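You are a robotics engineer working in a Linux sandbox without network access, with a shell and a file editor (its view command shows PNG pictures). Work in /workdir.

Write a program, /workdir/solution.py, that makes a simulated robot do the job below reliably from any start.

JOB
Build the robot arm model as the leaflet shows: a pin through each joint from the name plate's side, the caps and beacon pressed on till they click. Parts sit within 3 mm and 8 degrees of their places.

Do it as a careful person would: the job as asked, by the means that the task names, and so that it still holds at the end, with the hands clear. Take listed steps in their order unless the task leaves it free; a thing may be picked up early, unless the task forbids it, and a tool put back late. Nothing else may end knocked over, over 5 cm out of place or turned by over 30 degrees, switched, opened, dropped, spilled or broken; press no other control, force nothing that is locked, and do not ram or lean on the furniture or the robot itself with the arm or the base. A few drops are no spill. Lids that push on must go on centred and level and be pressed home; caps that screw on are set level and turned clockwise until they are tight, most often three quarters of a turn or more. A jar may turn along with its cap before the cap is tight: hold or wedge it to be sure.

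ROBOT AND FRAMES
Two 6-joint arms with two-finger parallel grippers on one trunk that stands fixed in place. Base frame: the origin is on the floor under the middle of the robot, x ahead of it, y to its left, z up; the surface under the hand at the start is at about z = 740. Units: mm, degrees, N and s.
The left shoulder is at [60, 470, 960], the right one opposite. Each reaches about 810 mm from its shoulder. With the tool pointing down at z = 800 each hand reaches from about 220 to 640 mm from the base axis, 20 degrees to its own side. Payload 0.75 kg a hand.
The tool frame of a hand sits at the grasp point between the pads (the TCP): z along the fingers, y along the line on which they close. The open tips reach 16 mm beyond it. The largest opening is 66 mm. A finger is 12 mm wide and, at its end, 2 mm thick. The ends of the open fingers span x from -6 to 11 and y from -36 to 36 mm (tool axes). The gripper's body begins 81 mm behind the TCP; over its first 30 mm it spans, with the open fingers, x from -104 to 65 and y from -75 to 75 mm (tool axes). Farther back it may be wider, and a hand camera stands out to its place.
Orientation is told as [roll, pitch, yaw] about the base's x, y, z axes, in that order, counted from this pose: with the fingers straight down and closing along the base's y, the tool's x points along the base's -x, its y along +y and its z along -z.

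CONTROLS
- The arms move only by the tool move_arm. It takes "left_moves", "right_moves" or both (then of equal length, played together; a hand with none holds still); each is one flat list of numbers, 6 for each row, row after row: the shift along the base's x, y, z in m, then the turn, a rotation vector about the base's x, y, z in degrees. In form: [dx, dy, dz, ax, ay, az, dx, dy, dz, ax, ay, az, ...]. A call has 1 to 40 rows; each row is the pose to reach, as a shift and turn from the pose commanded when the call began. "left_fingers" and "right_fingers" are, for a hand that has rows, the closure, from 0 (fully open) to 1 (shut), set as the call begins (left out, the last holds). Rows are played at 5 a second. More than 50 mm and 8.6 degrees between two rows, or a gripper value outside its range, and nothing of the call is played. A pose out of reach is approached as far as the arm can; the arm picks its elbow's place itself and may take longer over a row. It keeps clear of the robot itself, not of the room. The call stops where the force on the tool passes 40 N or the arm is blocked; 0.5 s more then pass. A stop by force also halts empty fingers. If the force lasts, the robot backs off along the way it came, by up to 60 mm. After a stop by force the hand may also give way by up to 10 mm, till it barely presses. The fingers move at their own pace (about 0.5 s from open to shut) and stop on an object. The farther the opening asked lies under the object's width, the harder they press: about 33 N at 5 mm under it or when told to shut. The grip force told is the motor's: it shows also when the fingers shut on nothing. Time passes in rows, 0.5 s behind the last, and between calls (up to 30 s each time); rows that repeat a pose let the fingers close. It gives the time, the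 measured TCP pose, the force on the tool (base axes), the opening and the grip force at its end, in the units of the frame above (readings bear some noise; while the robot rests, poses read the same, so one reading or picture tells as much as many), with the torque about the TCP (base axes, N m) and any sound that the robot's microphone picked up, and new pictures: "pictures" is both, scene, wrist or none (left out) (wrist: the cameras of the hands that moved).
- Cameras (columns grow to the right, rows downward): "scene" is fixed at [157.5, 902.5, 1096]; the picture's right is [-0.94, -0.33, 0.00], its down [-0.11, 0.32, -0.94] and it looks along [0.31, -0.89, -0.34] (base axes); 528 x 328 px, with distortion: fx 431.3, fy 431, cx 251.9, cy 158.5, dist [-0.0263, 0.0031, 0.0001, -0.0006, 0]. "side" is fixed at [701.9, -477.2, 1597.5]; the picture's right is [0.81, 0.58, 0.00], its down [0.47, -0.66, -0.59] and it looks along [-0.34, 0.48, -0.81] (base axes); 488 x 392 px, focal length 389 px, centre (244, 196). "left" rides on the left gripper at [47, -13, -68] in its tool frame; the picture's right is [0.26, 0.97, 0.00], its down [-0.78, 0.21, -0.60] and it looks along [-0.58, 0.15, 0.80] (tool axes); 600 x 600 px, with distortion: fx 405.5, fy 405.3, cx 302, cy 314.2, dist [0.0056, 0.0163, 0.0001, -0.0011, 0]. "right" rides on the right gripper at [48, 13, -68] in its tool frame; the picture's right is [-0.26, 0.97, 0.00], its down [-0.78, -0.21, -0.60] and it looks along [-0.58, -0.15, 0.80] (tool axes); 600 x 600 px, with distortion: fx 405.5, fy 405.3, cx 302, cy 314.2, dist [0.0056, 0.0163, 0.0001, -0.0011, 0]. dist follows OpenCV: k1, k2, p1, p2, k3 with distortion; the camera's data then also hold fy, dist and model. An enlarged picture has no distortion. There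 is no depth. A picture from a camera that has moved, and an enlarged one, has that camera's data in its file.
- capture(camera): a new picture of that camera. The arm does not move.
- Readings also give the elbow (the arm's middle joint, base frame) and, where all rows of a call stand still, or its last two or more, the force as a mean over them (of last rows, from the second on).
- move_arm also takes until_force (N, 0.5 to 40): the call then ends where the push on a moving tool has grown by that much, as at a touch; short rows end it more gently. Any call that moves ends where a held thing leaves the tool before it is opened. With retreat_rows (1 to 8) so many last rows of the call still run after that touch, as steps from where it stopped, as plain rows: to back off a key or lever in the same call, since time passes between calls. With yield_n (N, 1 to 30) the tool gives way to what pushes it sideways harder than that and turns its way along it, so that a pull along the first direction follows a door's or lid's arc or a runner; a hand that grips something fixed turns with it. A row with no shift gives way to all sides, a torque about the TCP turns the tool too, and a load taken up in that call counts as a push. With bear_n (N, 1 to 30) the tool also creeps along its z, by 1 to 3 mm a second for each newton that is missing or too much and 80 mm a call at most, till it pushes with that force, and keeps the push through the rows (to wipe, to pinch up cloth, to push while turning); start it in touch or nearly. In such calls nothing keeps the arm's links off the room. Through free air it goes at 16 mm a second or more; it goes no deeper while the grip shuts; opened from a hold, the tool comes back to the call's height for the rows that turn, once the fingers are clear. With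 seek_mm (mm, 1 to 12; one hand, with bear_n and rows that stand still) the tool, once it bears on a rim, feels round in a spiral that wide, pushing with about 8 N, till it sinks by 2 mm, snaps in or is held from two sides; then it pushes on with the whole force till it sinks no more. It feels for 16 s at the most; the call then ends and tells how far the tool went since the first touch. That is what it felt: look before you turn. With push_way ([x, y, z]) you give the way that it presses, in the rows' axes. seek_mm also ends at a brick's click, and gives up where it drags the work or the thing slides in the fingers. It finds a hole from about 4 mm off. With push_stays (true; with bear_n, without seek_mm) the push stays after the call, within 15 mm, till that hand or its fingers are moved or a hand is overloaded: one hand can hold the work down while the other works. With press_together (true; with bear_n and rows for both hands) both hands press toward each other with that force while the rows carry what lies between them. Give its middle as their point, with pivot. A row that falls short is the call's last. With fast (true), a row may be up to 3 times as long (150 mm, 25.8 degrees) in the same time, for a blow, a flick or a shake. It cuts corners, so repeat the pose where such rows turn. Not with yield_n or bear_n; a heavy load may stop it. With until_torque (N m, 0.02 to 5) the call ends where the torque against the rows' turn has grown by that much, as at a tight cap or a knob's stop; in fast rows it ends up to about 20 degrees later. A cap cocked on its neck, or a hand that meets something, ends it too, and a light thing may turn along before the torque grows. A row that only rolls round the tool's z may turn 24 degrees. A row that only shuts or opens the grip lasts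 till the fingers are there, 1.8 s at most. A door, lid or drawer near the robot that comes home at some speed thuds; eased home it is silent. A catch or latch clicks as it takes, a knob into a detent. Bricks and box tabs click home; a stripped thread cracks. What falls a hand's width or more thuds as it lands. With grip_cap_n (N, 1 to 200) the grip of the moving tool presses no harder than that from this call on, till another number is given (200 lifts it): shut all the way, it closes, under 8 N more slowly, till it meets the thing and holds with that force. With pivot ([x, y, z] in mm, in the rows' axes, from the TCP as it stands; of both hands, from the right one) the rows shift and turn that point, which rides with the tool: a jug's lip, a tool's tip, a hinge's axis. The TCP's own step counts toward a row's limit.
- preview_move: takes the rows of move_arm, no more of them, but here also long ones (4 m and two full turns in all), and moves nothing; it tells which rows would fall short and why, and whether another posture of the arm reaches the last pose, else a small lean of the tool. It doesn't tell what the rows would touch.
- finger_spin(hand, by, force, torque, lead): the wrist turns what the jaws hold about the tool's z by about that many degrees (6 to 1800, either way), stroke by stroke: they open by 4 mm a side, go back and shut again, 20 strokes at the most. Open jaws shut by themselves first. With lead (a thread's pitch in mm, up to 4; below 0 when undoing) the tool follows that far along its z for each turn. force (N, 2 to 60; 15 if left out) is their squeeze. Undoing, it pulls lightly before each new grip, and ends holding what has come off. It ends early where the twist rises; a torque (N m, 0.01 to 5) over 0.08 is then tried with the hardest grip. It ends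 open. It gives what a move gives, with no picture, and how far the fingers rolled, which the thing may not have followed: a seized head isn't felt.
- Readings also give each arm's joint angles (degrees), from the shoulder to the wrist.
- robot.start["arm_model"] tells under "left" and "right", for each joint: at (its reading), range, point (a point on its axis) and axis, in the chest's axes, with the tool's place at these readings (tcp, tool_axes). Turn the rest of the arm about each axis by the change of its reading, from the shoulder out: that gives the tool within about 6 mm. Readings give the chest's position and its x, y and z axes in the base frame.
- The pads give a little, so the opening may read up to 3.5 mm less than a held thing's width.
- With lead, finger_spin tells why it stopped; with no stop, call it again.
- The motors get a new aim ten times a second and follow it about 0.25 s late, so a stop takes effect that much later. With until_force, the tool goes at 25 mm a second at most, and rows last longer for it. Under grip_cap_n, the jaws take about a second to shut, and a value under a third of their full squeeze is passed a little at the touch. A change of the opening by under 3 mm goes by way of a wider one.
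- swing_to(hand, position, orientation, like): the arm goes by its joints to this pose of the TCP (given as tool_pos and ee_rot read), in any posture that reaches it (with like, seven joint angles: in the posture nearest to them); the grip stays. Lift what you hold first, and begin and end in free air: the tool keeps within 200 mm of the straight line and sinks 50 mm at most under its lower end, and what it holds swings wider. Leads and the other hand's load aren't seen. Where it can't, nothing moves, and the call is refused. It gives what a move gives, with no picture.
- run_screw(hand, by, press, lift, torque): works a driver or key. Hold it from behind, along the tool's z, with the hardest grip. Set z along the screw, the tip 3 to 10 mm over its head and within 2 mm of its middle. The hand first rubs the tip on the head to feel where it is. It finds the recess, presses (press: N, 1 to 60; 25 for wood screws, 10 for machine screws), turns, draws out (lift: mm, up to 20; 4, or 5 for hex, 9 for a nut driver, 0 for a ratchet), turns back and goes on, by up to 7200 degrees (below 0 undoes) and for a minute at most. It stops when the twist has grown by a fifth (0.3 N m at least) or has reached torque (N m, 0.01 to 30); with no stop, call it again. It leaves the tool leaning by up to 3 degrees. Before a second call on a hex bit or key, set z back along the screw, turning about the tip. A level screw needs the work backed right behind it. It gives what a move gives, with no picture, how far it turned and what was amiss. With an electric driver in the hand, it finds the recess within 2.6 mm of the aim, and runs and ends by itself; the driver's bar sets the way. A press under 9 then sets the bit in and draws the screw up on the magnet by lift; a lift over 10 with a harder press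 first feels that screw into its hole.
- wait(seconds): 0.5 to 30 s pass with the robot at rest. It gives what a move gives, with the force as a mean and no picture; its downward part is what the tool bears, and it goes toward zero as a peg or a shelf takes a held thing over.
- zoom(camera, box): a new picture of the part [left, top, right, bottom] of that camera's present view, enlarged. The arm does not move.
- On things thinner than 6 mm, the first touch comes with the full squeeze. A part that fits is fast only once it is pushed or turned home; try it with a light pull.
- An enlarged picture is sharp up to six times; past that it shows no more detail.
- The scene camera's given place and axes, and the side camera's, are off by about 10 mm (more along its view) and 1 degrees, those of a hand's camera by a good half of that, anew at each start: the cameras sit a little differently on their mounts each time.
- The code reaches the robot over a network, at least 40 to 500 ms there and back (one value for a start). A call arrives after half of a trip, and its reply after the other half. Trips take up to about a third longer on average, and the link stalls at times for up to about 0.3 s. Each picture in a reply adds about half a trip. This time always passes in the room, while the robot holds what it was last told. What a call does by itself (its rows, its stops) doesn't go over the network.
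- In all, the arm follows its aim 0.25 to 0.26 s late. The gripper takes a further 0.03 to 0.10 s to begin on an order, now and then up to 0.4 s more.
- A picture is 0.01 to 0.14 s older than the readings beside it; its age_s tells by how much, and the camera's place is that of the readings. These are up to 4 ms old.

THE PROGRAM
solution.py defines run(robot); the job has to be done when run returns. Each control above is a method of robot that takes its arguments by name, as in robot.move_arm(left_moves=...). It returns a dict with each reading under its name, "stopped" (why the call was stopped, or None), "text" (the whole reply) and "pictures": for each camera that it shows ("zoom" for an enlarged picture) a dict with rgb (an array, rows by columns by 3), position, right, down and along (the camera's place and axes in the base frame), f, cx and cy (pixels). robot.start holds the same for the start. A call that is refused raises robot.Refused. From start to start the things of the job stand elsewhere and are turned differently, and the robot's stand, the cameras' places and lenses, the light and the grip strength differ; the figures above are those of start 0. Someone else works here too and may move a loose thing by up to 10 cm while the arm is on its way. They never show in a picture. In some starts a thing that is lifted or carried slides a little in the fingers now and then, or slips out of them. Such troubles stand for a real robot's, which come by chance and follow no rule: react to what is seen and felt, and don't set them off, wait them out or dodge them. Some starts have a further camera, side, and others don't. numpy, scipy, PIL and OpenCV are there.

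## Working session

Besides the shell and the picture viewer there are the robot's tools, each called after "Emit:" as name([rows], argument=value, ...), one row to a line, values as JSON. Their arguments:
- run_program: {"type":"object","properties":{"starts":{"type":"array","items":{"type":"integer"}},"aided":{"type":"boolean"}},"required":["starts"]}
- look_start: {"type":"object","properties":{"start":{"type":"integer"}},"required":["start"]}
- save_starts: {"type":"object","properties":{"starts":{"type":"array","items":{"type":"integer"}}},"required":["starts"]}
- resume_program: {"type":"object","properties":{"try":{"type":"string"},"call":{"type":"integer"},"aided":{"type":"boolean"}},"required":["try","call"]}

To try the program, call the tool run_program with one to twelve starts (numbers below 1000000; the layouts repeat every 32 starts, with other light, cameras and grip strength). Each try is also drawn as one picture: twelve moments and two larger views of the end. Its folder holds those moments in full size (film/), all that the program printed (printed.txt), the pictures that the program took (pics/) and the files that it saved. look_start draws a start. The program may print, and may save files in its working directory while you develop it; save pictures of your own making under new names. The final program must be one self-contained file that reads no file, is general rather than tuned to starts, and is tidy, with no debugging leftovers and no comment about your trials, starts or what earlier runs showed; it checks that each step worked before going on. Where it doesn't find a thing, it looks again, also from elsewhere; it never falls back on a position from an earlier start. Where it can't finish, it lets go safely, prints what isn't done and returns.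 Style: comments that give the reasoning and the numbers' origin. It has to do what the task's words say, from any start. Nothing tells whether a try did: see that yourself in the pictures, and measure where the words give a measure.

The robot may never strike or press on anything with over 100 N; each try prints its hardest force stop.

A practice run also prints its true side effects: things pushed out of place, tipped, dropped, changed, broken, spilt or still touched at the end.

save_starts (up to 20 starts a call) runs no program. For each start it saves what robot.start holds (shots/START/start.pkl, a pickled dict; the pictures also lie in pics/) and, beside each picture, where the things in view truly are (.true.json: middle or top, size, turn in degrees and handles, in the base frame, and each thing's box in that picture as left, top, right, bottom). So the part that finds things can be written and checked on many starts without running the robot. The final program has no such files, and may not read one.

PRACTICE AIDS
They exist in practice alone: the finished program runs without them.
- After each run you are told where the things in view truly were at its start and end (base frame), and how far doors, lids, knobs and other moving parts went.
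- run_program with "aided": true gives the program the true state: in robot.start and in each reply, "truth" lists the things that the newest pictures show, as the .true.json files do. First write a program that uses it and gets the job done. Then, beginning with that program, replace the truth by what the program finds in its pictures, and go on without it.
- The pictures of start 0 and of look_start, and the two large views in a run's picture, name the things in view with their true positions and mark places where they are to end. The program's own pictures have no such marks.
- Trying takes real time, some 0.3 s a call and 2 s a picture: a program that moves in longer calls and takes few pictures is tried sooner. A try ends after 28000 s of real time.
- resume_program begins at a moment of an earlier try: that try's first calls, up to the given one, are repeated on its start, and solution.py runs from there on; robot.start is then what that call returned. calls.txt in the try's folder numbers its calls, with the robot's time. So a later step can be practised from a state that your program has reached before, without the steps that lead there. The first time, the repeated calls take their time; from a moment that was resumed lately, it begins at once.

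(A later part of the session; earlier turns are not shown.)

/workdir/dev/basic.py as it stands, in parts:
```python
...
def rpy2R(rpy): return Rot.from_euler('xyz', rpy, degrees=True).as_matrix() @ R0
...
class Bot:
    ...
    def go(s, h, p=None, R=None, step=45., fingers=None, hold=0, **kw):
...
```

```bash
cd /workdir; ls -R runs | head -40; cut -c1-400 runs/003_start0/printed.txt | head -50; cat runs/003_start0/calls.txt | cut -c1-300
```

```text
runs:
003_start0

runs/003_start0:
calls.txt
film
film.png
pics
printed.txt
solution.py

runs/003_start0/film:
00_0s.png
01_0s.png
02_0s.png
03_0s.png
04_0s.png
05_0s.png
06_2s.png
07_2s.png
08_2s.png
09_2s.png
10_2s.png
11_2s.png

runs/003_start0/pics:
000_left.json
000_left.png
000_right.json
000_right.png
000_scene.json
000_scene.png
000_side.json
000_side.png
001_right.json
001_right.png
002_zoom.json
002_zoom.png
/workdir/runs/003_start0 2 3.13.15 (main, Aug  5 2026, 12:25:43) [GCC 15.3.0]
[{'name': 'model base', 'centre': [472.0, -49.0, 760.0], 'size': [194.0, 100.0, 40.0], 'yaw': -89.0, 'tilt': 0, 'foot_top_z': [740.0, 780.0]}, {'name': 'pale green base ring', 'centre': [361.0, 131.0, 745.0], 'size': [58.0, 58.0, 10.0], 'yaw': -95.0, 'tilt': 0, 'foot_top_z': [740.0, 750.0]}, {'name': 'green shoulder', 'centre': [666.0, 269.0, 769.0], 'size': [82.0, 54.0, 57.0], 'yaw': -6.0, 'tilt'
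t: 1.9
left_tool_pos: [390.1, 148.6, 952.9]
left_ee_rot: [0.7, 0.7, -0.1]
left_contact_force: [-2.7, 2.3, -0.5]
left_torque: [-0.09, -0.08, -0.02]
left_width: 66.2
left_grip_force: 0.0
left_joint angles: [44.2, 22.7, 0.0, 79.1, 0.0, 79.3, 44.1]
left_elbow: [182.8, 353.8, 1215.2]
right_tool_pos: [514.2, -63.7, 998.1]
right_ee_rot: [0.3, -24.0, 8.1]
right_contact_force: [-6.9, -6.3, -1.8]
right_torque: [-0.09, 0.19, -0.04]
right_width: 66.1
right_grip_force: 0.2
right_joint angles: [46.5, 42.2, 0.0, 40.5, -14.7, 78.3, 38.9]
right_elbow: [227.7, -293.3, 1141.3]
right joints allow a turn about the tool's z of: [130.0, -210.0]
chest position: [0.0, -0.1, 960.1]
chest axes: [[1.0, 0.0, 0.0], [0.0, 1.0, 0.0], [0.0, 0.0, 1.0]]
['stopped', 'text', 't', 'left_tool_pos', 'left_ee_rot', 'left_contact_force', 'left_torque', 'left_width', 'left_grip_force', 'left_joint angles', 'left_elbow', 'right_tool_pos', 'right_ee_rot', 'right_contact_force', 'right_torque', 'right_width', 'right_grip_force', 'right_joint angles', 'right_elbow', "right joints allow a turn about the tool's z of", 'chest position', 'chest axes', 'truth', '
[{'name': 'model base', 'centre': [472.0, -49.0, 760.0], 'size': [194.0, 100.0, 40.0], 'yaw': -89.0, 'tilt': 0, 'foot_top_z': [740.0, 780.0]}, {'name': 'pale green base ring', 'centre': [361.0, 131.0, 745.0], 'size': [58.0, 58.0, 10.0], 'yaw': -95.0, 'tilt': 0, 'foot_top_z': [740.0, 750.0]}, {'name': 'green shoulder', 'centre': [666.0, 269.0, 769.0], 'size': [82.0, 54.0, 57.0], 'yaw': -6.0, 'tilt'
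2.00 times; it has an f, cx and cy of its own
{'position': array([ 444.8,  -61.5, 1040.3]), 'right': array([0.0911, 0.9899, 0.1084]), 'down': array([ 0.4826, -0.139 ,  0.8647]), 'along': array([ 0.8711, -0.0264, -0.4904]), 'f': 811.4, 'cx': 303.6, 'cy': 328.2, 'age_s': 0.022, 'rgb': (600, 600, 3)}
1 1.9 s move_arm
2 2.2 s zoom
```

View /workdir/runs/003_start0/pics/001_right.png

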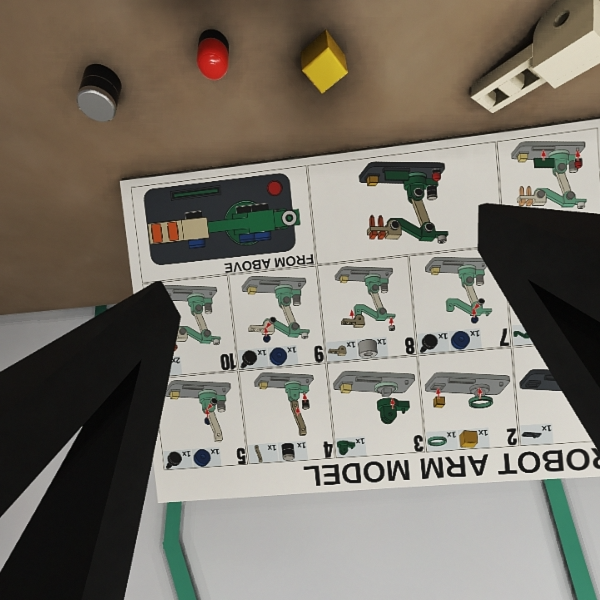

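View /workdir/runs/003_start0/film.png

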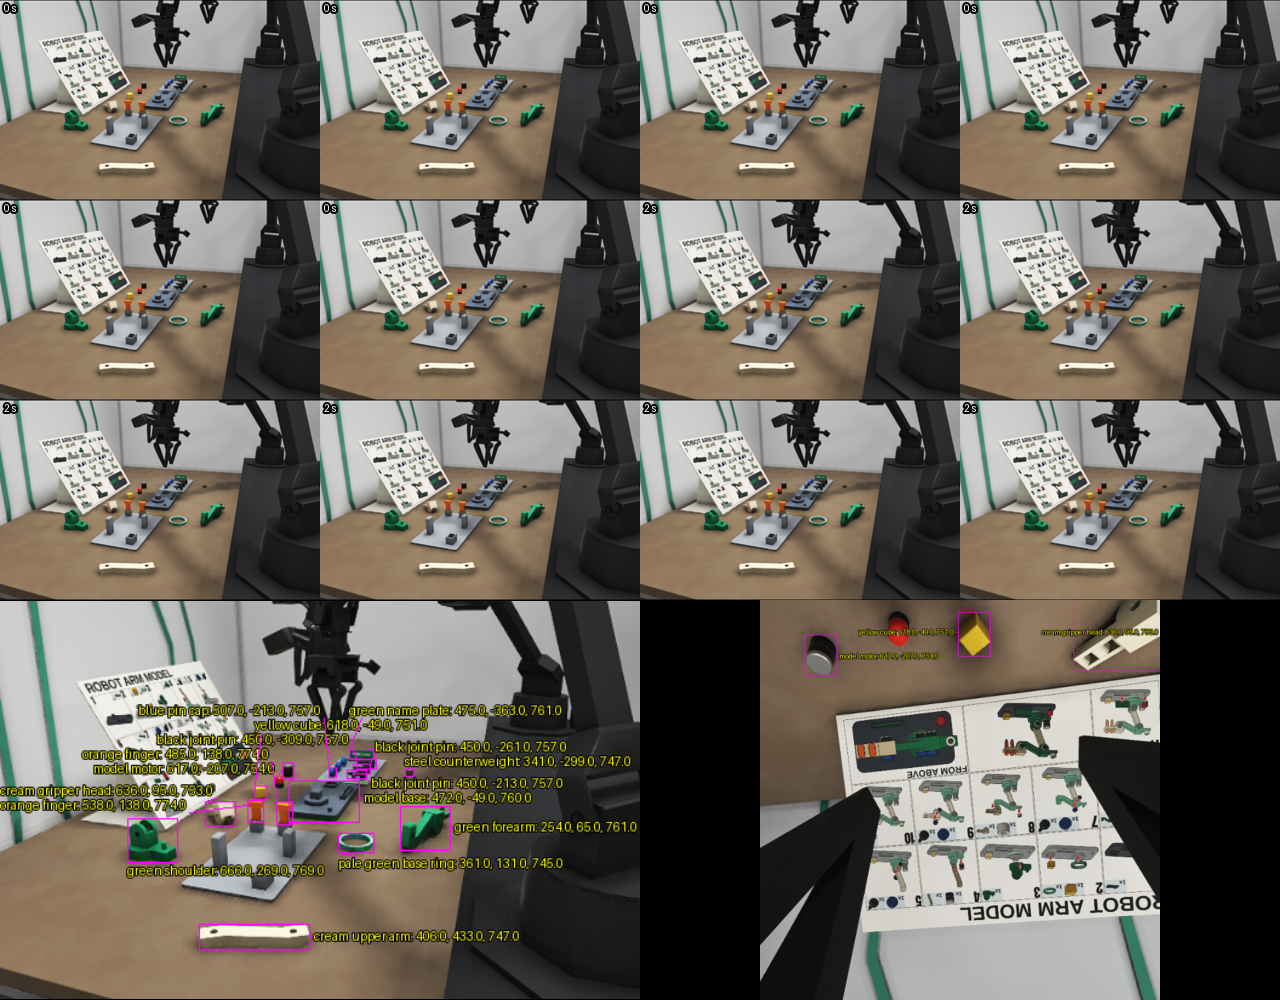

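```bash
cd /workdir; cat dev/basic.py > solution.py; cat >> solution.py <<'E'
def run(robot):
    b = Bot(robot)
    t=time.time()
    r = b.go('right', [520, -60, 1000], rpy2R([0, -25, 8]))
    for box in ([130,130,320,320],[340,140,470,270],[225,260,335,370],[310,255,420,365],[400,245,510,355],[150,365,260,475],[235,360,345,470],[320,355,430,465],[415,350,525,460],[490,125,600,235]):
        z = robot.zoom(camera='right', box=box)
    r = b.go('right', [520, 60, 1000], rpy2R([0, -25, 8]), pictures='wrist')
    z = robot.zoom(camera='right', box=[200,100,500,400])
    z = robot.zoom(camera='right', box=[300,120,460,280])
    r = b.go('right', [520, -170, 1000], rpy2R([0, -25, 8]), pictures='wrist')
    z = robot.zoom(camera='right', box=[250,230,400,380])
    print(time.time()-t)
E
```

```text
(no output)
```

Emit:
run_program(starts=[0])

```text
start 0: the program ran to its end; ended at 10 s after 16 calls; force stops 0; side effects: none; picture: runs/004_start0/film.png
truly, at the start (base frame, mm): model base middle [472.0, -49.0, 760.0], turned -89.0 degrees; pale green base ring middle [361.0, 131.0, 745.0], turned -95.0 degrees; green shoulder middle [666.0, 269.0, 769.0], turned -6.0 degrees; model motor middle [617.0, -207.0, 754.0], turned 30.0 degrees; cream upper arm middle [406.0, 433.0, 747.0], turned 121.0 degrees; green forearm middle [254.0, 65.0, 761.0], turned 72.0 degrees; steel counterweight middle [341.0, -299.0, 747.0], turned 76.0 degrees; cream gripper head middle [636.0, 95.0, 753.0], turned -38.0 degrees; orange finger middle [485.0, 138.0, 774.0], turned -90.0 degrees; orange finger middle [538.0, 138.0, 774.0], turned -90.0 degrees; black joint pin middle [450.0, -213.0, 757.0], turned -90.0 degrees; black joint pin middle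 [450.0, -261.0, 757.0], turned -90.0 degrees; black joint pin middle [450.0, -309.0, 757.0], turned -90.0 degrees; yellow cube middle [618.0, -49.0, 751.0], turned 34.0 degrees; green name plate middle [475.0, -363.0, 761.0], turned 0.0 degrees; blue pin cap middle [507.0, -213.0, 757.0], turned -90.0 degrees
truly, at the end (base frame, mm): model base middle [472.0, -49.0, 760.0], turned -89.0 degrees; pale green base ring middle [361.0, 131.0, 745.0], turned -95.0 degrees; green shoulder middle [666.0, 269.0, 769.0], turned -6.0 degrees; model motor middle [617.0, -207.0, 754.0], turned 30.0 degrees; cream upper arm middle [406.0, 433.0, 747.0], turned 121.0 degrees; green forearm middle [254.0, 65.0, 761.0], turned 72.0 degrees; steel counterweight middle [341.0, -299.0, 747.0], turned 76.0 degrees; cream gripper head middle [636.0, 95.0, 753.0], turned -38.0 degrees; orange finger middle [485.0, 138.0, 774.0], turned -90.0 degrees; orange finger middle [538.0, 138.0, 774.0], turned -90.0 degrees; black joint pin middle [450.0, -213.0, 757.0], turned -90.0 degrees; black joint pin middle [450.0, -261.0, 757.0], turned -90.0 degrees; black joint pin middle [450.0, -309.0, 757.0], turned -90.0 degrees; yellow cube middle [618.0, -49.0, 751.0], turned 34.0 degrees; green name plate middle [475.0, -363.0, 761.0], turned 0.0 degrees; blue pin cap middle [507.0, -213.0, 757.0], turned -90.0 degrees
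10.924026727676392
```

```bash
cd /workdir; cat > dev/mont.py <<'E'
import sys
from PIL import Image, ImageDraw
def mont(files,out,cols=3,rot=False,size=None,label=True):
    ims=[Image.open(f).convert('RGB') for f in files]
    if rot: ims=[i.rotate(180) for i in ims]
    if size: ims=[i.resize((size,int(size*i.height/i.width)),Image.LANCZOS) for i in ims]
    w=max(i.width for i in ims);h=max(i.height for i in ims)
    W=Image.new('RGB',(w*min(cols,len(ims)),h*((len(ims)+cols-1)//cols)))
    for k,i in enumerate(ims):
        if label: ImageDraw.Draw(i).text((3,3),files[k].split('/')[-1],fill=(255,0,255))
        W.paste(i,(w*(k%cols),h*(k//cols)))
    W.save(out)
if __name__=='__main__':
    import argparse
    a=argparse.ArgumentParser();a.add_argument('files',nargs='+');a.add_argument('-o',default='/workdir/pics/m.png');a.add_argument('-c',type=int,default=3);a.add_argument('-r',action='store_true');a.add_argument('-s',type=int)
    a=a.parse_args();mont(a.files,a.o,a.c,a.r,a.s)
E
d=$(ls -d runs/*|tail -1); ls $d/pics/*.png; python3 dev/mont.py -r -c 3 $d/pics/00[1-6]_zoom.png -o pics/l1.png;  python3 dev/mont.py -r -c 3 $d/pics/00[7-9]_zoom.png $d/pics/01[2-9]_zoom.png -o pics/l2.png
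```

```text
runs/004_start0/pics/000_left.png
runs/004_start0/pics/000_right.png
runs/004_start0/pics/000_scene.png
runs/004_start0/pics/000_side.png
runs/004_start0/pics/002_zoom.png
runs/004_start0/pics/003_zoom.png
runs/004_start0/pics/004_zoom.png
runs/004_start0/pics/005_zoom.png
runs/004_start0/pics/006_zoom.png
runs/004_start0/pics/007_zoom.png
runs/004_start0/pics/008_zoom.png
runs/004_start0/pics/009_zoom.png
runs/004_start0/pics/010_zoom.png
runs/004_start0/pics/011_zoom.png
runs/004_start0/pics/013_right.png
runs/004_start0/pics/014_zoom.png
runs/004_start0/pics/015_zoom.png
runs/004_start0/pics/016_right.png
runs/004_start0/pics/017_zoom.png
```

View /workdir/pics/l1.png

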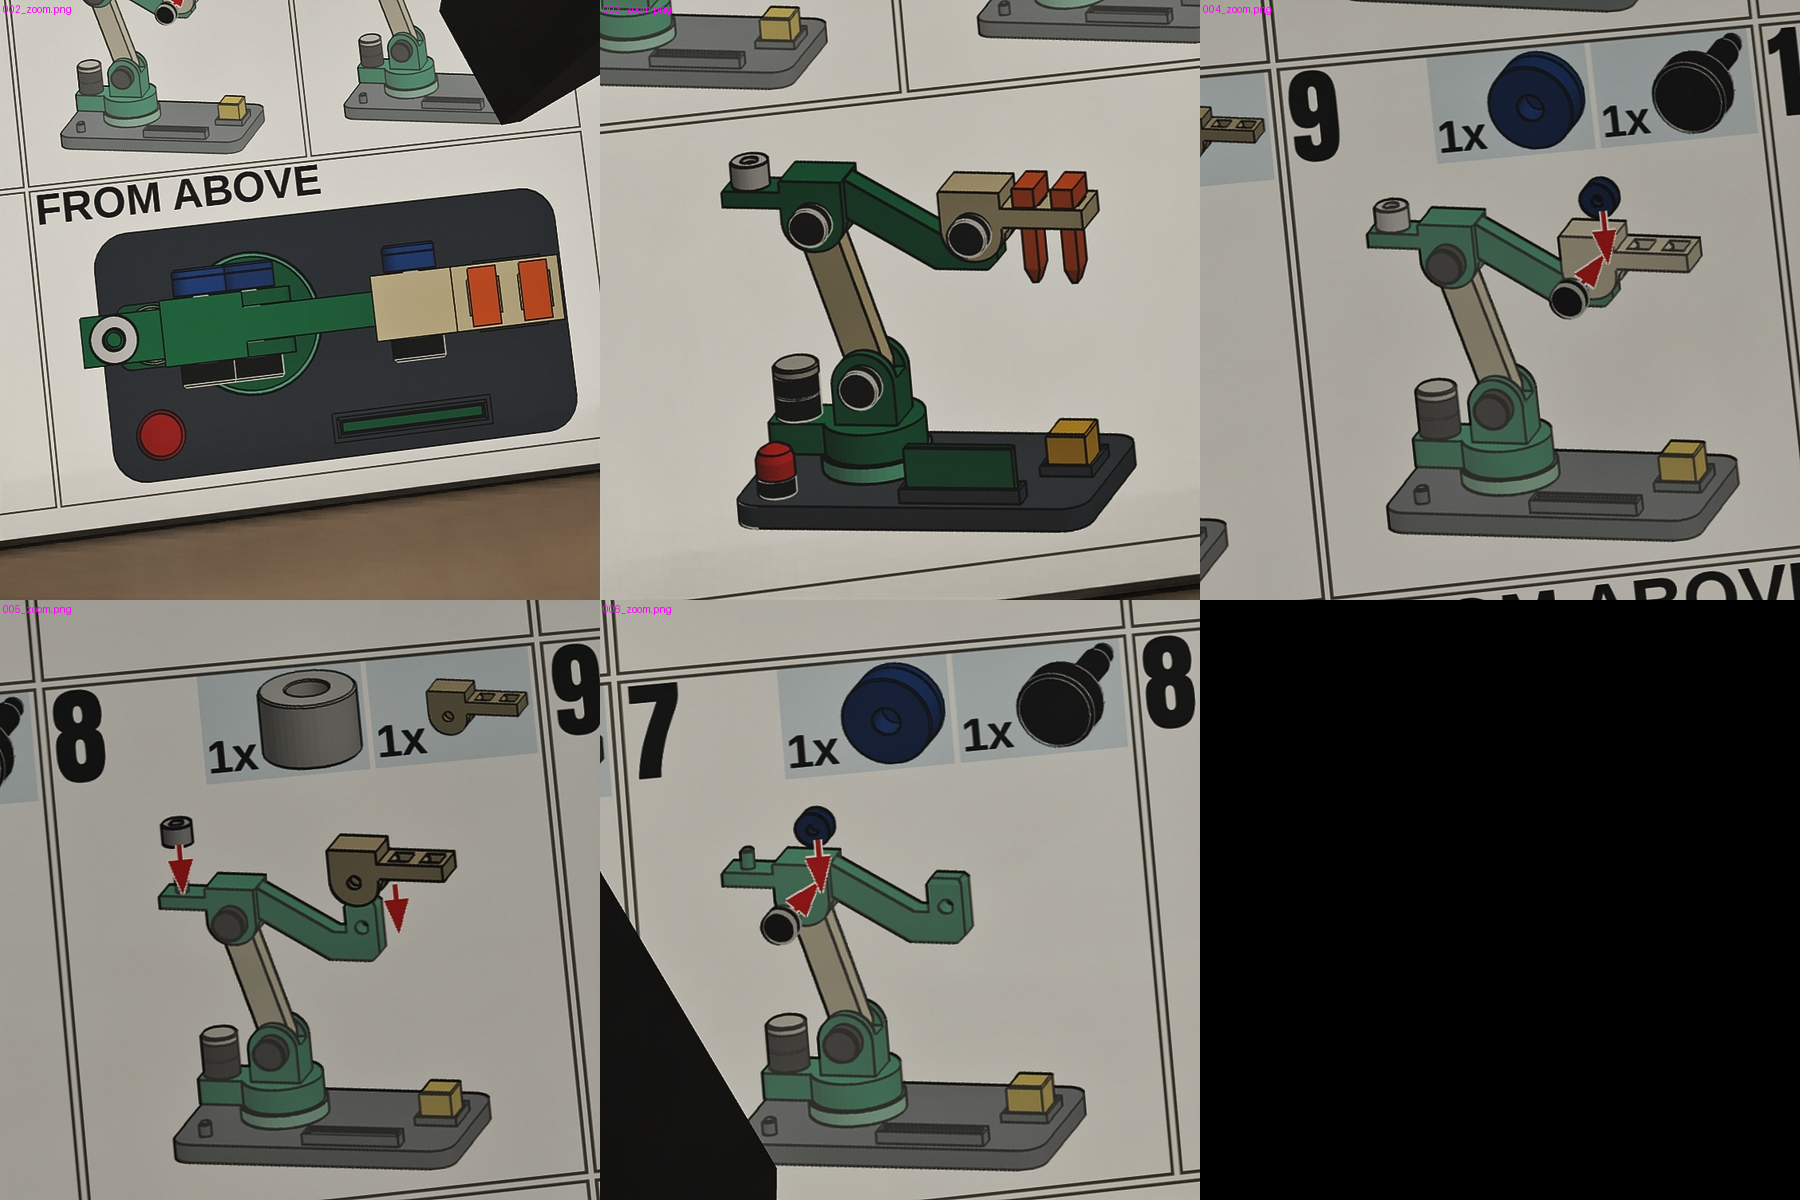

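View /workdir/pics/l2.png

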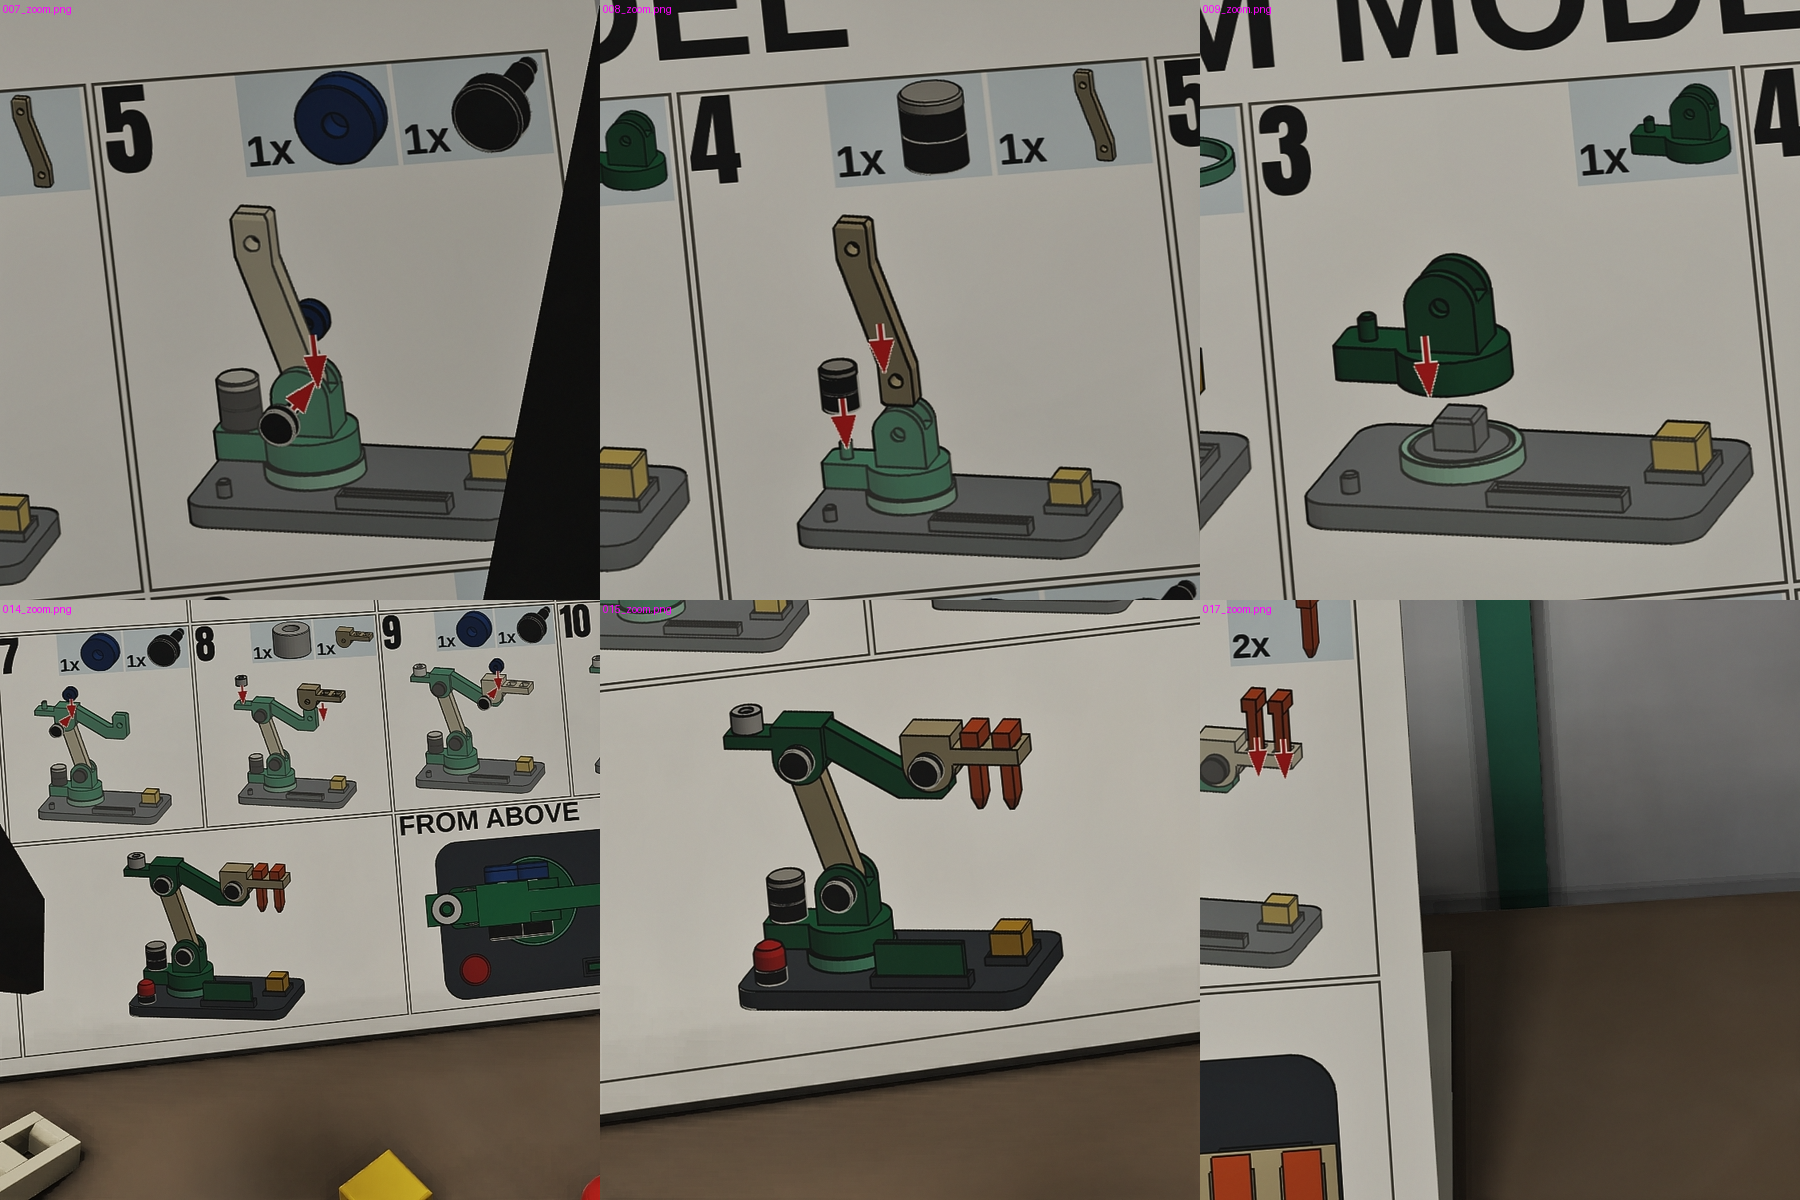

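```bash
cd /workdir; python3 - <<'E'
import pickle,numpy as np
from scipy.spatial.transform import Rotation as Rot
np.set_printoptions(precision=3,suppress=True,linewidth=200)
for s in (0,1,2,5):
    d=pickle.load(open(f'shots/{s}/start.pkl','rb'))
    print(s,d['chest position'],d['chest axes'],d['left_tool_pos'],d['right_tool_pos'],d['left_ee_rot'])
    for h in ('left','right'):
        m=d['arm_model'][h]
        P=np.array(m['point']);A=np.array(m['axis']);q=np.array(m['at']);tcp=np.array(m['tcp']);T=np.array(m['tool_axes'])
        for j in range(7):
            if j==2: continue
            R=Rot.from_rotvec(-A[j]*np.radians(q[j])).as_matrix();o=P[j].copy()
            P[j+1:]=(P[j+1:]-o)@R.T+o;A[j+1:]=A[j+1:]@R.T;tcp=R@(tcp-o)+o;T=R@T
        if s<1: print(h);print(np.c_[P,A]);print(tcp);print(T)
        else: print(h,P[5],tcp)
        c=d['pictures'][h]
        Rt=Rot.from_euler('xyz',d[h+'_ee_rot'],degrees=True).as_matrix()@np.diag([-1,1,-1])
        print('  cam',Rt.T@(c['position']-d[h+'_tool_pos']),Rt.T@c['right'],Rt.T@c['along'],c['f'],c.get('fy'),c['cx'],c['cy'],c.get('dist'),c['rgb'].shape)
for s in range(32):
    d=pickle.load(open(f'shots/{s}/start.pkl','rb'))
    print(s,d['left_tool_pos'],d['right_tool_pos'],[(k,v['position'].astype(int).tolist(),v['f'],v['rgb'].shape[:2]) for k,v in d['pictures'].items() if k in('scene','side')],d['pictures']['left']['f'])
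E
```

```text
0 [0.0, -0.1, 960.1] [[1.0, -0.0002, 0.0], [0.0002, 1.0, 0.0], [0.0, 0.0, 1.0]] [390.4, 148.3, 952.7] [312.3, -166.5, 1064.9] [0.6, 0.6, -0.1]
left
[[ 60.    470.    -48.      0.      0.     -1.   ]
 [ 60.    470.      0.      0.      1.      0.   ]
 [ 60.    470.      0.      0.      0.      0.   ]
 [119.517 470.005 299.943   0.      1.      0.   ]
 [119.542 470.032 499.984  -0.      0.     -1.   ]
 [119.513 470.011 599.96    0.      1.      0.   ]
 [119.474 469.978 704.672  -0.     -0.     -1.   ]]
[119.387 470.025 799.684]
[[ 1.     0.001 -0.022]
 [-0.001  1.     0.   ]
 [ 0.022 -0.     1.   ]]
  cam [ 47.187 -12.772 -67.747] [ 0.255  0.967 -0.   ] [-0.577  0.152  0.803] 405.5 405.3 302.0 314.2 [ 0.006  0.016  0.    -0.001  0.   ] (600, 600, 3)
right
[[  60.    -470.     -48.1      0.       0.       1.   ]
 [  60.    -470.      -0.      -0.       1.       0.   ]
 [  60.    -470.      -0.       0.       0.       0.   ]
 [ 119.488 -469.979  300.042   -0.       1.       0.   ]
 [ 119.553 -470.004  500.087   -0.      -0.       1.   ]
 [ 119.486 -470.017  600.114   -0.       1.       0.   ]
 [ 119.489 -470.065  704.922   -0.      -0.       1.   ]]
[ 119.441 -470.092  799.828]
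[[ 1.    -0.001 -0.017]
 [ 0.001  1.    -0.   ]
 [ 0.017  0.     1.   ]]
  cam [ 46.795  12.106 -68.102] [-0.256  0.967  0.   ] [-0.577 -0.153  0.802] 405.5 405.3 302.0 314.2 [ 0.006  0.016  0.    -0.001  0.   ] (600, 600, 3)
1 [-0.0, -0.1, 960.1] [[1.0, 0.0, 0.0], [0.0, 1.0, 0.0], [0.0, 0.0, 1.0]] [343.4, 87.6, 1045.0] [412.9, -246.4, 992.0] [0.6, 0.4, -0.1]
left [119.628 470.021 599.978] [119.547 469.913 799.692]
  cam [ 47.249 -12.574 -67.607] [0.256 0.967 0.   ] [-0.578  0.153  0.801] 405.5 405.3 302.0 314.2 [ 0.006  0.016  0.    -0.001  0.   ] (600, 600, 3)
right [ 119.532 -469.961  599.948] [ 119.406 -470.001  799.662]
  cam [ 47.577  11.505 -68.369] [-0.255  0.967 -0.001] [-0.578 -0.151  0.802] 405.5 405.3 302.0 314.2 [ 0.006  0.016  0.    -0.001  0.   ] (600, 600, 3)
2 [-0.0, 0.1, 959.9] [[1.0, -0.0002, 0.0], [0.0002, 1.0, 0.0], [0.0, 0.0, 1.0]] [340.4, 96.8, 995.8] [377.7, -283.5, 1005.7] [0.6, 0.5, -0.1]
left [119.621 469.963 600.012] [119.479 470.003 799.734]
  cam [ 47.77  -12.672 -67.922] [ 0.257  0.966 -0.001] [-0.577  0.154  0.802] 405.5 405.3 302.0 314.2 [ 0.006  0.016  0.    -0.001  0.   ] (600, 600, 3)
right [ 119.502 -470.06   600.107] [ 119.472 -469.979  799.816]
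  cam [ 48.258  12.124 -68.629] [-0.254  0.967 -0.001] [-0.577 -0.151  0.802] 405.5 405.3 302.0 314.2 [ 0.006  0.016  0.    -0.001  0.   ] (600, 600, 3)
5 [0.0, -0.0, 960.1] [[1.0, -0.0002, 0.0], [0.0002, 1.0, 0.0], [0.0, 0.0, 1.0]] [278.0, 84.2, 1082.5] [346.0, -235.5, 1081.8] [0.6, 0.3, -0.1]
left [119.512 470.025 599.999] [119.324 469.996 799.711]
  cam [ 47.131 -12.674 -67.691] [ 0.257  0.966 -0.   ] [-0.576  0.153  0.803] 405.5 405.3 302.0 314.2 [ 0.006  0.016  0.    -0.001  0.   ] (600, 600, 3)
right [ 119.6   -470.043  600.034] [ 119.518 -470.035  799.743]
  cam [ 46.72   12.062 -68.359] [-0.255  0.967 -0.   ] [-0.576 -0.152  0.803] 405.5 405.3 302.0 314.2 [ 0.006  0.016  0.    -0.001  0.   ] (600, 600, 3)
0 [390.4, 148.3, 952.7] [312.3, -166.5, 1064.9] [('scene', [157, 902, 1096], 431.3, (328, 528)), ('side', [701, -477, 1597], 389.4, (392, 488))] 405.5
1 [343.4, 87.6, 1045.0] [412.9, -246.4, 992.0] [('scene', [58, 864, 1188], 424.7, (328, 528)), ('side', [153, -484, 1670], 475.0, (392, 488))] 405.5
2 [340.4, 96.8, 995.8] [377.7, -283.5, 1005.7] [('scene', [98, 764, 1139], 444.1, (328, 528)), ('side', [629, 672, 1454], 399.4, (392, 488))] 405.5
3 [346.7, 75.3, 1028.6] [320.2, -150.8, 1064.0] [('scene', [66, 721, 1210], 427.7, (328, 528)), ('side', [630, 716, 1388], 450.1, (392, 488))] 405.5
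4 [349.0, 60.0, 1015.4] [339.8, -243.9, 1047.8] [('scene', [131, 885, 1113], 444.1, (328, 528)), ('side', [797, -475, 1583], 400.9, (392, 488))] 405.5
5 [278.0, 84.2, 1082.5] [346.0, -235.5, 1081.8] [('scene', [69, 722, 1207], 420.4, (328, 528)), ('side', [817, -483, 1552], 383.0, (392, 488))] 405.5
6 [345.1, 79.9, 1025.3] [382.0, -247.6, 981.8] [('scene', [150, 851, 1160], 444.1, (328, 528)), ('side', [604, 934, 1786], 538.5, (392, 488))] 405.5
7 [337.6, 105.6, 1006.5] [372.6, -189.7, 991.5] [('scene', [230, 791, 1112], 444.1, (328, 528)), ('side', [709, -461, 1595], 401.2, (392, 488))] 405.5
8 [330.3, 127.3, 1022.9] [360.5, -212.5, 1052.1] [('scene', [299, 878, 1083], 412.3, (328, 528)), ('side', [92, 464, 1640], 425.2, (392, 488))] 405.5
9 [340.9, 96.5, 1038.3] [312.7, -167.2, 1075.6] [('scene', [164, 785, 1213], 444.1, (328, 528)), ('side', [701, 676, 1434], 397.1, (392, 488))] 405.5
10 [273.7, 97.1, 1074.2] [378.4, -177.2, 980.7] [('scene', [88, 828, 1109], 444.1, (328, 528)), ('side', [131, -484, 1579], 514.5, (392, 488))] 405.5
11 [268.2, 111.0, 1077.0] [378.8, -176.0, 1003.1] [('scene', [8, 801, 1172], 444.1, (328, 528)), ('side', [183, -514, 1685], 424.1, (392, 488))] 405.5
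12 [352.0, 37.7, 1032.4] [412.5, -423.6, 985.9] [('scene', [125, 892, 1209], 444.1, (328, 528)), ('side', [731, 1083, 1616], 538.5, (392, 488))] 405.5
13 [345.4, 78.2, 974.8] [372.7, -190.2, 1024.3] [('scene', [178, 882, 1059], 444.1, (328, 528)), ('side', [120, 487, 1650], 393.8, (392, 488))] 405.5
14 [339.5, 101.2, 1018.8] [379.8, -174.9, 1003.1] [('scene', [105, 728, 1282], 444.1, (328, 528)), ('side', [607, 969, 1703], 538.5, (392, 488))] 405.5
15 [335.7, 112.8, 990.9] [376.1, -182.6, 1013.3] [('scene', [-47, 794, 1200], 444.1, (328, 528)), ('side', [369, 1105, 1626], 538.5, (392, 488))] 405.5
16 [328.0, 133.8, 990.6] [330.1, -128.5, 1006.5] [('scene', [180, 891, 1063], 429.4, (328, 528)), ('side', [724, -444, 1664], 412.6, (392, 488))] 405.5
17 [327.9, 133.2, 1020.0] [324.5, -141.2, 1013.3] [('scene', [-61, 1117, 1129], 444.1, (328, 528)), ('side', [673, -510, 1621], 379.2, (392, 488))] 405.5
18 [273.2, 97.9, 1068.1] [376.2, -183.0, 983.6] [('scene', [61, 719, 1231], 427.1, (328, 528)), ('side', [333, -478, 1628], 402.1, (392, 488))] 405.5
19 [334.0, 117.9, 1005.5] [416.4, -234.9, 977.8] [('scene', [45, 724, 1309], 431.2, (328, 528)), ('side', [-114, 587, 1919], 538.5, (392, 488))] 405.5
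20 [282.3, 67.6, 1058.1] [344.8, -237.9, 1080.3] [('scene', [17, 777, 1228], 444.1, (328, 528)), ('side', [767, 423, 1685], 346.3, (392, 488))] 405.5
21 [272.9, 99.6, 1074.9] [352.0, -226.6, 1067.7] [('scene', [268, 803, 1127], 441.1, (328, 528)), ('side', [131, 797, 1769], 538.5, (392, 488))] 405.5
22 [343.9, 85.1, 979.6] [327.6, -134.7, 1054.1] [('scene', [203, 877, 1124], 409.4, (328, 528)), ('side', [481, 1045, 1674], 538.5, (392, 488))] 405.5
23 [326.4, 138.3, 1025.0] [329.3, -129.6, 1001.2] [('scene', [280, 971, 1127], 444.1, (328, 528)), ('side', [-227, 1205, 2006], 538.5, (392, 488))] 405.5
24 [337.0, 108.6, 1007.7] [336.7, -110.2, 1037.4] [('scene', [164, 823, 1125], 440.8, (328, 528)), ('side', [602, 622, 1572], 390.6, (392, 488))] 405.5
25 [343.2, 87.1, 984.1] [322.7, -146.2, 1046.4] [('scene', [253, 925, 1207], 440.9, (328, 528)), ('side', [81, 507, 1692], 440.4, (392, 488))] 405.5
26 [282.3, 66.9, 1069.0] [356.2, -219.2, 1068.3] [('scene', [355, 746, 1223], 418.4, (328, 528)), ('side', [856, 330, 1598], 387.2, (392, 488))] 405.5
27 [325.3, 139.1, 1000.0] [328.7, -130.4, 1024.2] [('scene', [159, 960, 1256], 428.4, (328, 528)), ('side', [785, 847, 1406], 476.5, (392, 488))] 405.5
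28 [289.1, 27.1, 1074.8] [442.3, -343.7, 1000.0] [('scene', [310, 797, 1172], 409.5, (328, 528)), ('side', [-538, 878, 1911], 538.5, (392, 488))] 405.5
29 [330.3, 127.8, 1017.7] [354.9, -221.3, 990.7] [('scene', [637, 931, 1070], 441.7, (328, 528)), ('side', [96, 770, 1377], 462.4, (392, 488))] 405.5
30 [334.1, 119.0, 1049.2] [369.0, -197.5, 1038.5] [('scene', [255, 827, 1187], 433.5, (328, 528)), ('side', [739, 786, 1854], 525.9, (392, 488))] 405.5
31 [333.8, 119.1, 1016.1] [373.4, -188.7, 982.1] [('scene', [21, 753, 1241], 444.1, (328, 528)), ('side', [641, 949, 1772], 514.9, (392, 488))] 405.5
```

```bash
cd /workdir; cat >> dev/basic.py <<'E'
SH = {'left': np.array([60., 470., 960.]), 'right': np.array([60., -470., 960.])}
SG = {'left': -1., 'right': 1.}
LIM = np.array([[-175, 175], [-104, 70], [14, 178], [-175, 175], [-105, 126], [-175, 175.]])
def Rz(a): return Rot.from_euler('z', a, degrees=True).as_matrix()
def Ry(a): return Rot.from_euler('y', a, degrees=True).as_matrix()
def Rx(a): return Rot.from_euler('x', a, degrees=True).as_matrix()
def fk(h, q):
    s = SG[h]; A = Rz(s * q[0]); B = A @ Ry(q[1]); C = B @ Ry(q[2])
    R = C @ Rz(s * q[3]) @ Ry(q[4]) @ Rz(s * q[5])
    return SH[h] + B @ [59.5, 0, 300] + C @ [0, 0, 300] + R @ [0, 0, 199.7], R
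def ik(h, p, R):
    s = SG[h]; w = p - R[:, 2] * 199.7 - SH[h]
    a = math.degrees(math.atan2(w[1], w[0])); r = math.hypot(w[0], w[1]); L1 = math.hypot(59.5, 300); d = math.hypot(r, w[2]); o = math.degrees(math.atan2(59.5, 300))
    c = (d * d - L1 * L1 - 9e4) / (600 * L1)
    if abs(c) > 1: return None
    e = math.acos(c); q2 = math.degrees(math.atan2(r, w[2]) - math.atan2(300 * math.sin(e), L1 + 300 * c)) - o; q3 = math.degrees(e) + o
    M = (Rz(a) @ Ry(q2 + q3)).T @ R
    q4, q5, q6 = Rot.from_matrix(M).as_euler('ZYZ', degrees=True)
    q = np.array([s * a, q2, q3, s * q4, q5, s * q6])
    return q if np.all(q > LIM[:, 0]) and np.all(q < LIM[:, 1]) else None
CAMP = {'left': np.array([47., -13, -68]), 'right': np.array([48., 13, -68])}
CAMA = {'left': np.array([-.577, .152, .802]), 'right': np.array([-.577, -.152, .802])}
LOG = []
def log(r, tag=''):
    LOG.append({k: v for k, v in r.items() if k != 'pictures'} | {'tag': tag, 'pictures': r.get('pictures')})
def save(): pickle.dump(LOG, open('log.pkl', 'wb'))
def joints(r, h): q = r[h + '_joint angles']; return np.array(q[:2] + q[3:])
def jgo(b, h, p, R, **kw):
    """move along a joint-space line"""
    q1 = ik(h, np.array(p, float), R); p0, Ra = b.cmd[h]; q0 = ik(h, p0, Ra)
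    for n in range(1, 200):
        P = [fk(h, q0 + (q1 - q0) * i / n) for i in range(n + 1)]
        if all(np.linalg.norm(P[i][0] - P[i + 1][0]) < 40 and np.degrees(Rot.from_matrix(P[i][1] @ P[i + 1][1].T).magnitude()) < 8 for i in range(n)): break
    P = P[1:] + [P[-1]] * 2
    while P:
        part, P = P[:40], P[40:]; p0, Ra = b.cmd[h]
        rows = [float(v) for pp, RR in part for v in np.r_[(pp - p0) / 1000, Rot.from_matrix(RR @ Ra.T).as_rotvec(degrees=True)]]
        b.last = b.r.move_arm(**{h + '_moves': rows}, **(kw if not P else {})); b.cmd[h] = part[-1]
    return b.last
def view(b, h, target, dist, az, el, tag='', minz=840):
    """camera looks at target from azimuth az (direction of view), el degrees below level"""
    d = np.array([math.cos(math.radians(az)) * math.cos(math.radians(el)), math.sin(math.radians(az)) * math.cos(math.radians(el)), -math.sin(math.radians(el))])
    base = Rot.align_vectors([d], [CAMA[h] / np.linalg.norm(CAMA[h])])[0].as_matrix(); best = None
    for roll in range(0, 360, 10):
        R = Rot.from_rotvec(d * math.radians(roll)).as_matrix() @ base
        p = np.array(target) - d * dist - R @ CAMP[h]
        q = ik(h, p, R)
        low = min([(p + R @ np.array(c))[2] for c in [(0, 36, 16), (0, -36, 16)] + [(x, y, -81) for x in (-30, 65) for y in (-75, 75)]])
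        if q is None or low < minz or abs(q[3]) > 100 or q[4] < 15 or q[4] > 120: continue
        c = R[2, 2]
        if best is None or c < best[0]: best = (c, p, R)
    if best is None: print('no view', tag, az, el); return None
    p0, Ra = b.cmd[h]
    up = np.array([0, 0, 50.])
    if ik(h, p0 + up, Ra) is not None: b.go(h, p0 + up)
    if ik(h, best[1] + up, best[2]) is not None: jgo(b, h, best[1] + up, best[2])
    r = jgo(b, h, best[1], best[2], pictures='wrist'); log(r, tag)
    if r['stopped']: print(r['stopped'])
    return r
E
cat dev/basic.py > solution.py; cat >> solution.py <<'E'
def run(robot):
    b = Bot(robot)
    def vz(h,t,dist,az,el,tag,half,minz=800):
        r=view(b,h,t,dist,az,el,tag,minz)
        if r is None: return
        k=int(min(300,half/dist*405+25))
        log(robot.zoom(camera=h, box=[300-k,300-k,300+k,300+k]),tag)
    jgo(b,'left',[300,420,1000],rpy2R([0,0,0]))
    for az,el in ((0,88),(20,50),(90,50),(-50,50),(150,65)): vz('right',[472,-49,755],200,az,el,'base',105,820)
    for az,el in ((0,88),(0,45),(90,45),(-90,50),(170,60)): vz('right',[478,-285,755],200,az,el,'pintray',105,805)
    for az,el in ((0,88),(0,40),(90,45)): vz('right',[478,-261,755],150,az,el,'pin',40,785)
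    for az,el in ((0,88),(20,40)): vz('right',[341,-299,747],140,az,el,'weight',14,785)
    for az,el in ((20,70),(20,35)): vz('right',[617,-207,754],150,az,el,'motor',20,790)
    for az,el in ((20,65),(20,35)): vz('right',[618,-128,754],150,az,el,'beacon',20,790)
    save()
E
```

```text
(no output)
```

Emit:
run_program(starts=[0], aided=true)

```text
start 0: the program ran to its end; ended at 101 s after 53 calls; force stops 0; side effects: none; picture: runs/005_start0/film.png
truly, at the start (base frame, mm): model base middle [472.0, -49.0, 760.0], turned -89.0 degrees; pale green base ring middle [361.0, 131.0, 745.0], turned -95.0 degrees; green shoulder middle [666.0, 269.0, 769.0], turned -6.0 degrees; model motor middle [617.0, -207.0, 754.0], turned 30.0 degrees; cream upper arm middle [406.0, 433.0, 747.0], turned 121.0 degrees; green forearm middle [254.0, 65.0, 761.0], turned 72.0 degrees; steel counterweight middle [341.0, -299.0, 747.0], turned 76.0 degrees; cream gripper head middle [636.0, 95.0, 753.0], turned -38.0 degrees; orange finger middle [485.0, 138.0, 774.0], turned -90.0 degrees; orange finger middle [538.0, 138.0, 774.0], turned -90.0 degrees; black joint pin middle [450.0, -213.0, 757.0], turned -90.0 degrees; black joint pin middle [450.0, -261.0, 757.0], turned -90.0 degrees; black joint pin middle [450.0, -309.0, 757.0], turned -90.0 degrees; yellow cube middle [618.0, -49.0, 751.0], turned 34.0 degrees; green name plate middle [475.0, -363.0, 761.0], turned 0.0 degrees; blue pin cap middle [507.0, -213.0, 757.0], turned -90.0 degrees
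truly, at the end (base frame, mm): model base middle [472.0, -49.0, 760.0], turned -89.0 degrees; pale green base ring middle [361.0, 131.0, 745.0], turned -95.0 degrees; green shoulder middle [666.0, 269.0, 769.0], turned -6.0 degrees; model motor middle [617.0, -207.0, 754.0], turned 30.0 degrees; cream upper arm middle [406.0, 433.0, 747.0], turned 121.0 degrees; green forearm middle [254.0, 65.0, 761.0], turned 72.0 degrees; steel counterweight middle [341.0, -299.0, 747.0], turned 76.0 degrees; cream gripper head middle [636.0, 95.0, 753.0], turned -38.0 degrees; orange finger middle [485.0, 138.0, 774.0], turned -90.0 degrees; orange finger middle [538.0, 138.0, 774.0], turned -90.0 degrees; black joint pin middle [450.0, -213.0, 757.0], turned -90.0 degrees; black joint pin middle [450.0, -261.0, 757.0], turned -90.0 degrees; black joint pin middle [450.0, -309.0, 757.0], turned -90.0 degrees; yellow cube middle [618.0, -49.0, 751.0], turned 34.0 degrees; green name plate middle [475.0, -363.0, 761.0], turned 0.0 degrees; blue pin cap middle [507.0, -213.0, 757.0], turned -90.0 degrees
no view pin 0 40
no view pin 90 45
no view weight 20 40
no view motor 20 35
no view beacon 20 35
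```

```bash
cd /workdir; d=$(ls -d runs/*|tail -1); z=($d/pics/*_zoom.png); echo ${#z[@]}; python3 dev/mont.py -r -c 3 ${z[@]:0:6} -o pics/l1.png; python3 dev/mont.py -r -c 3 ${z[@]:6:9} -o pics/l2.png
```

```text
14
```

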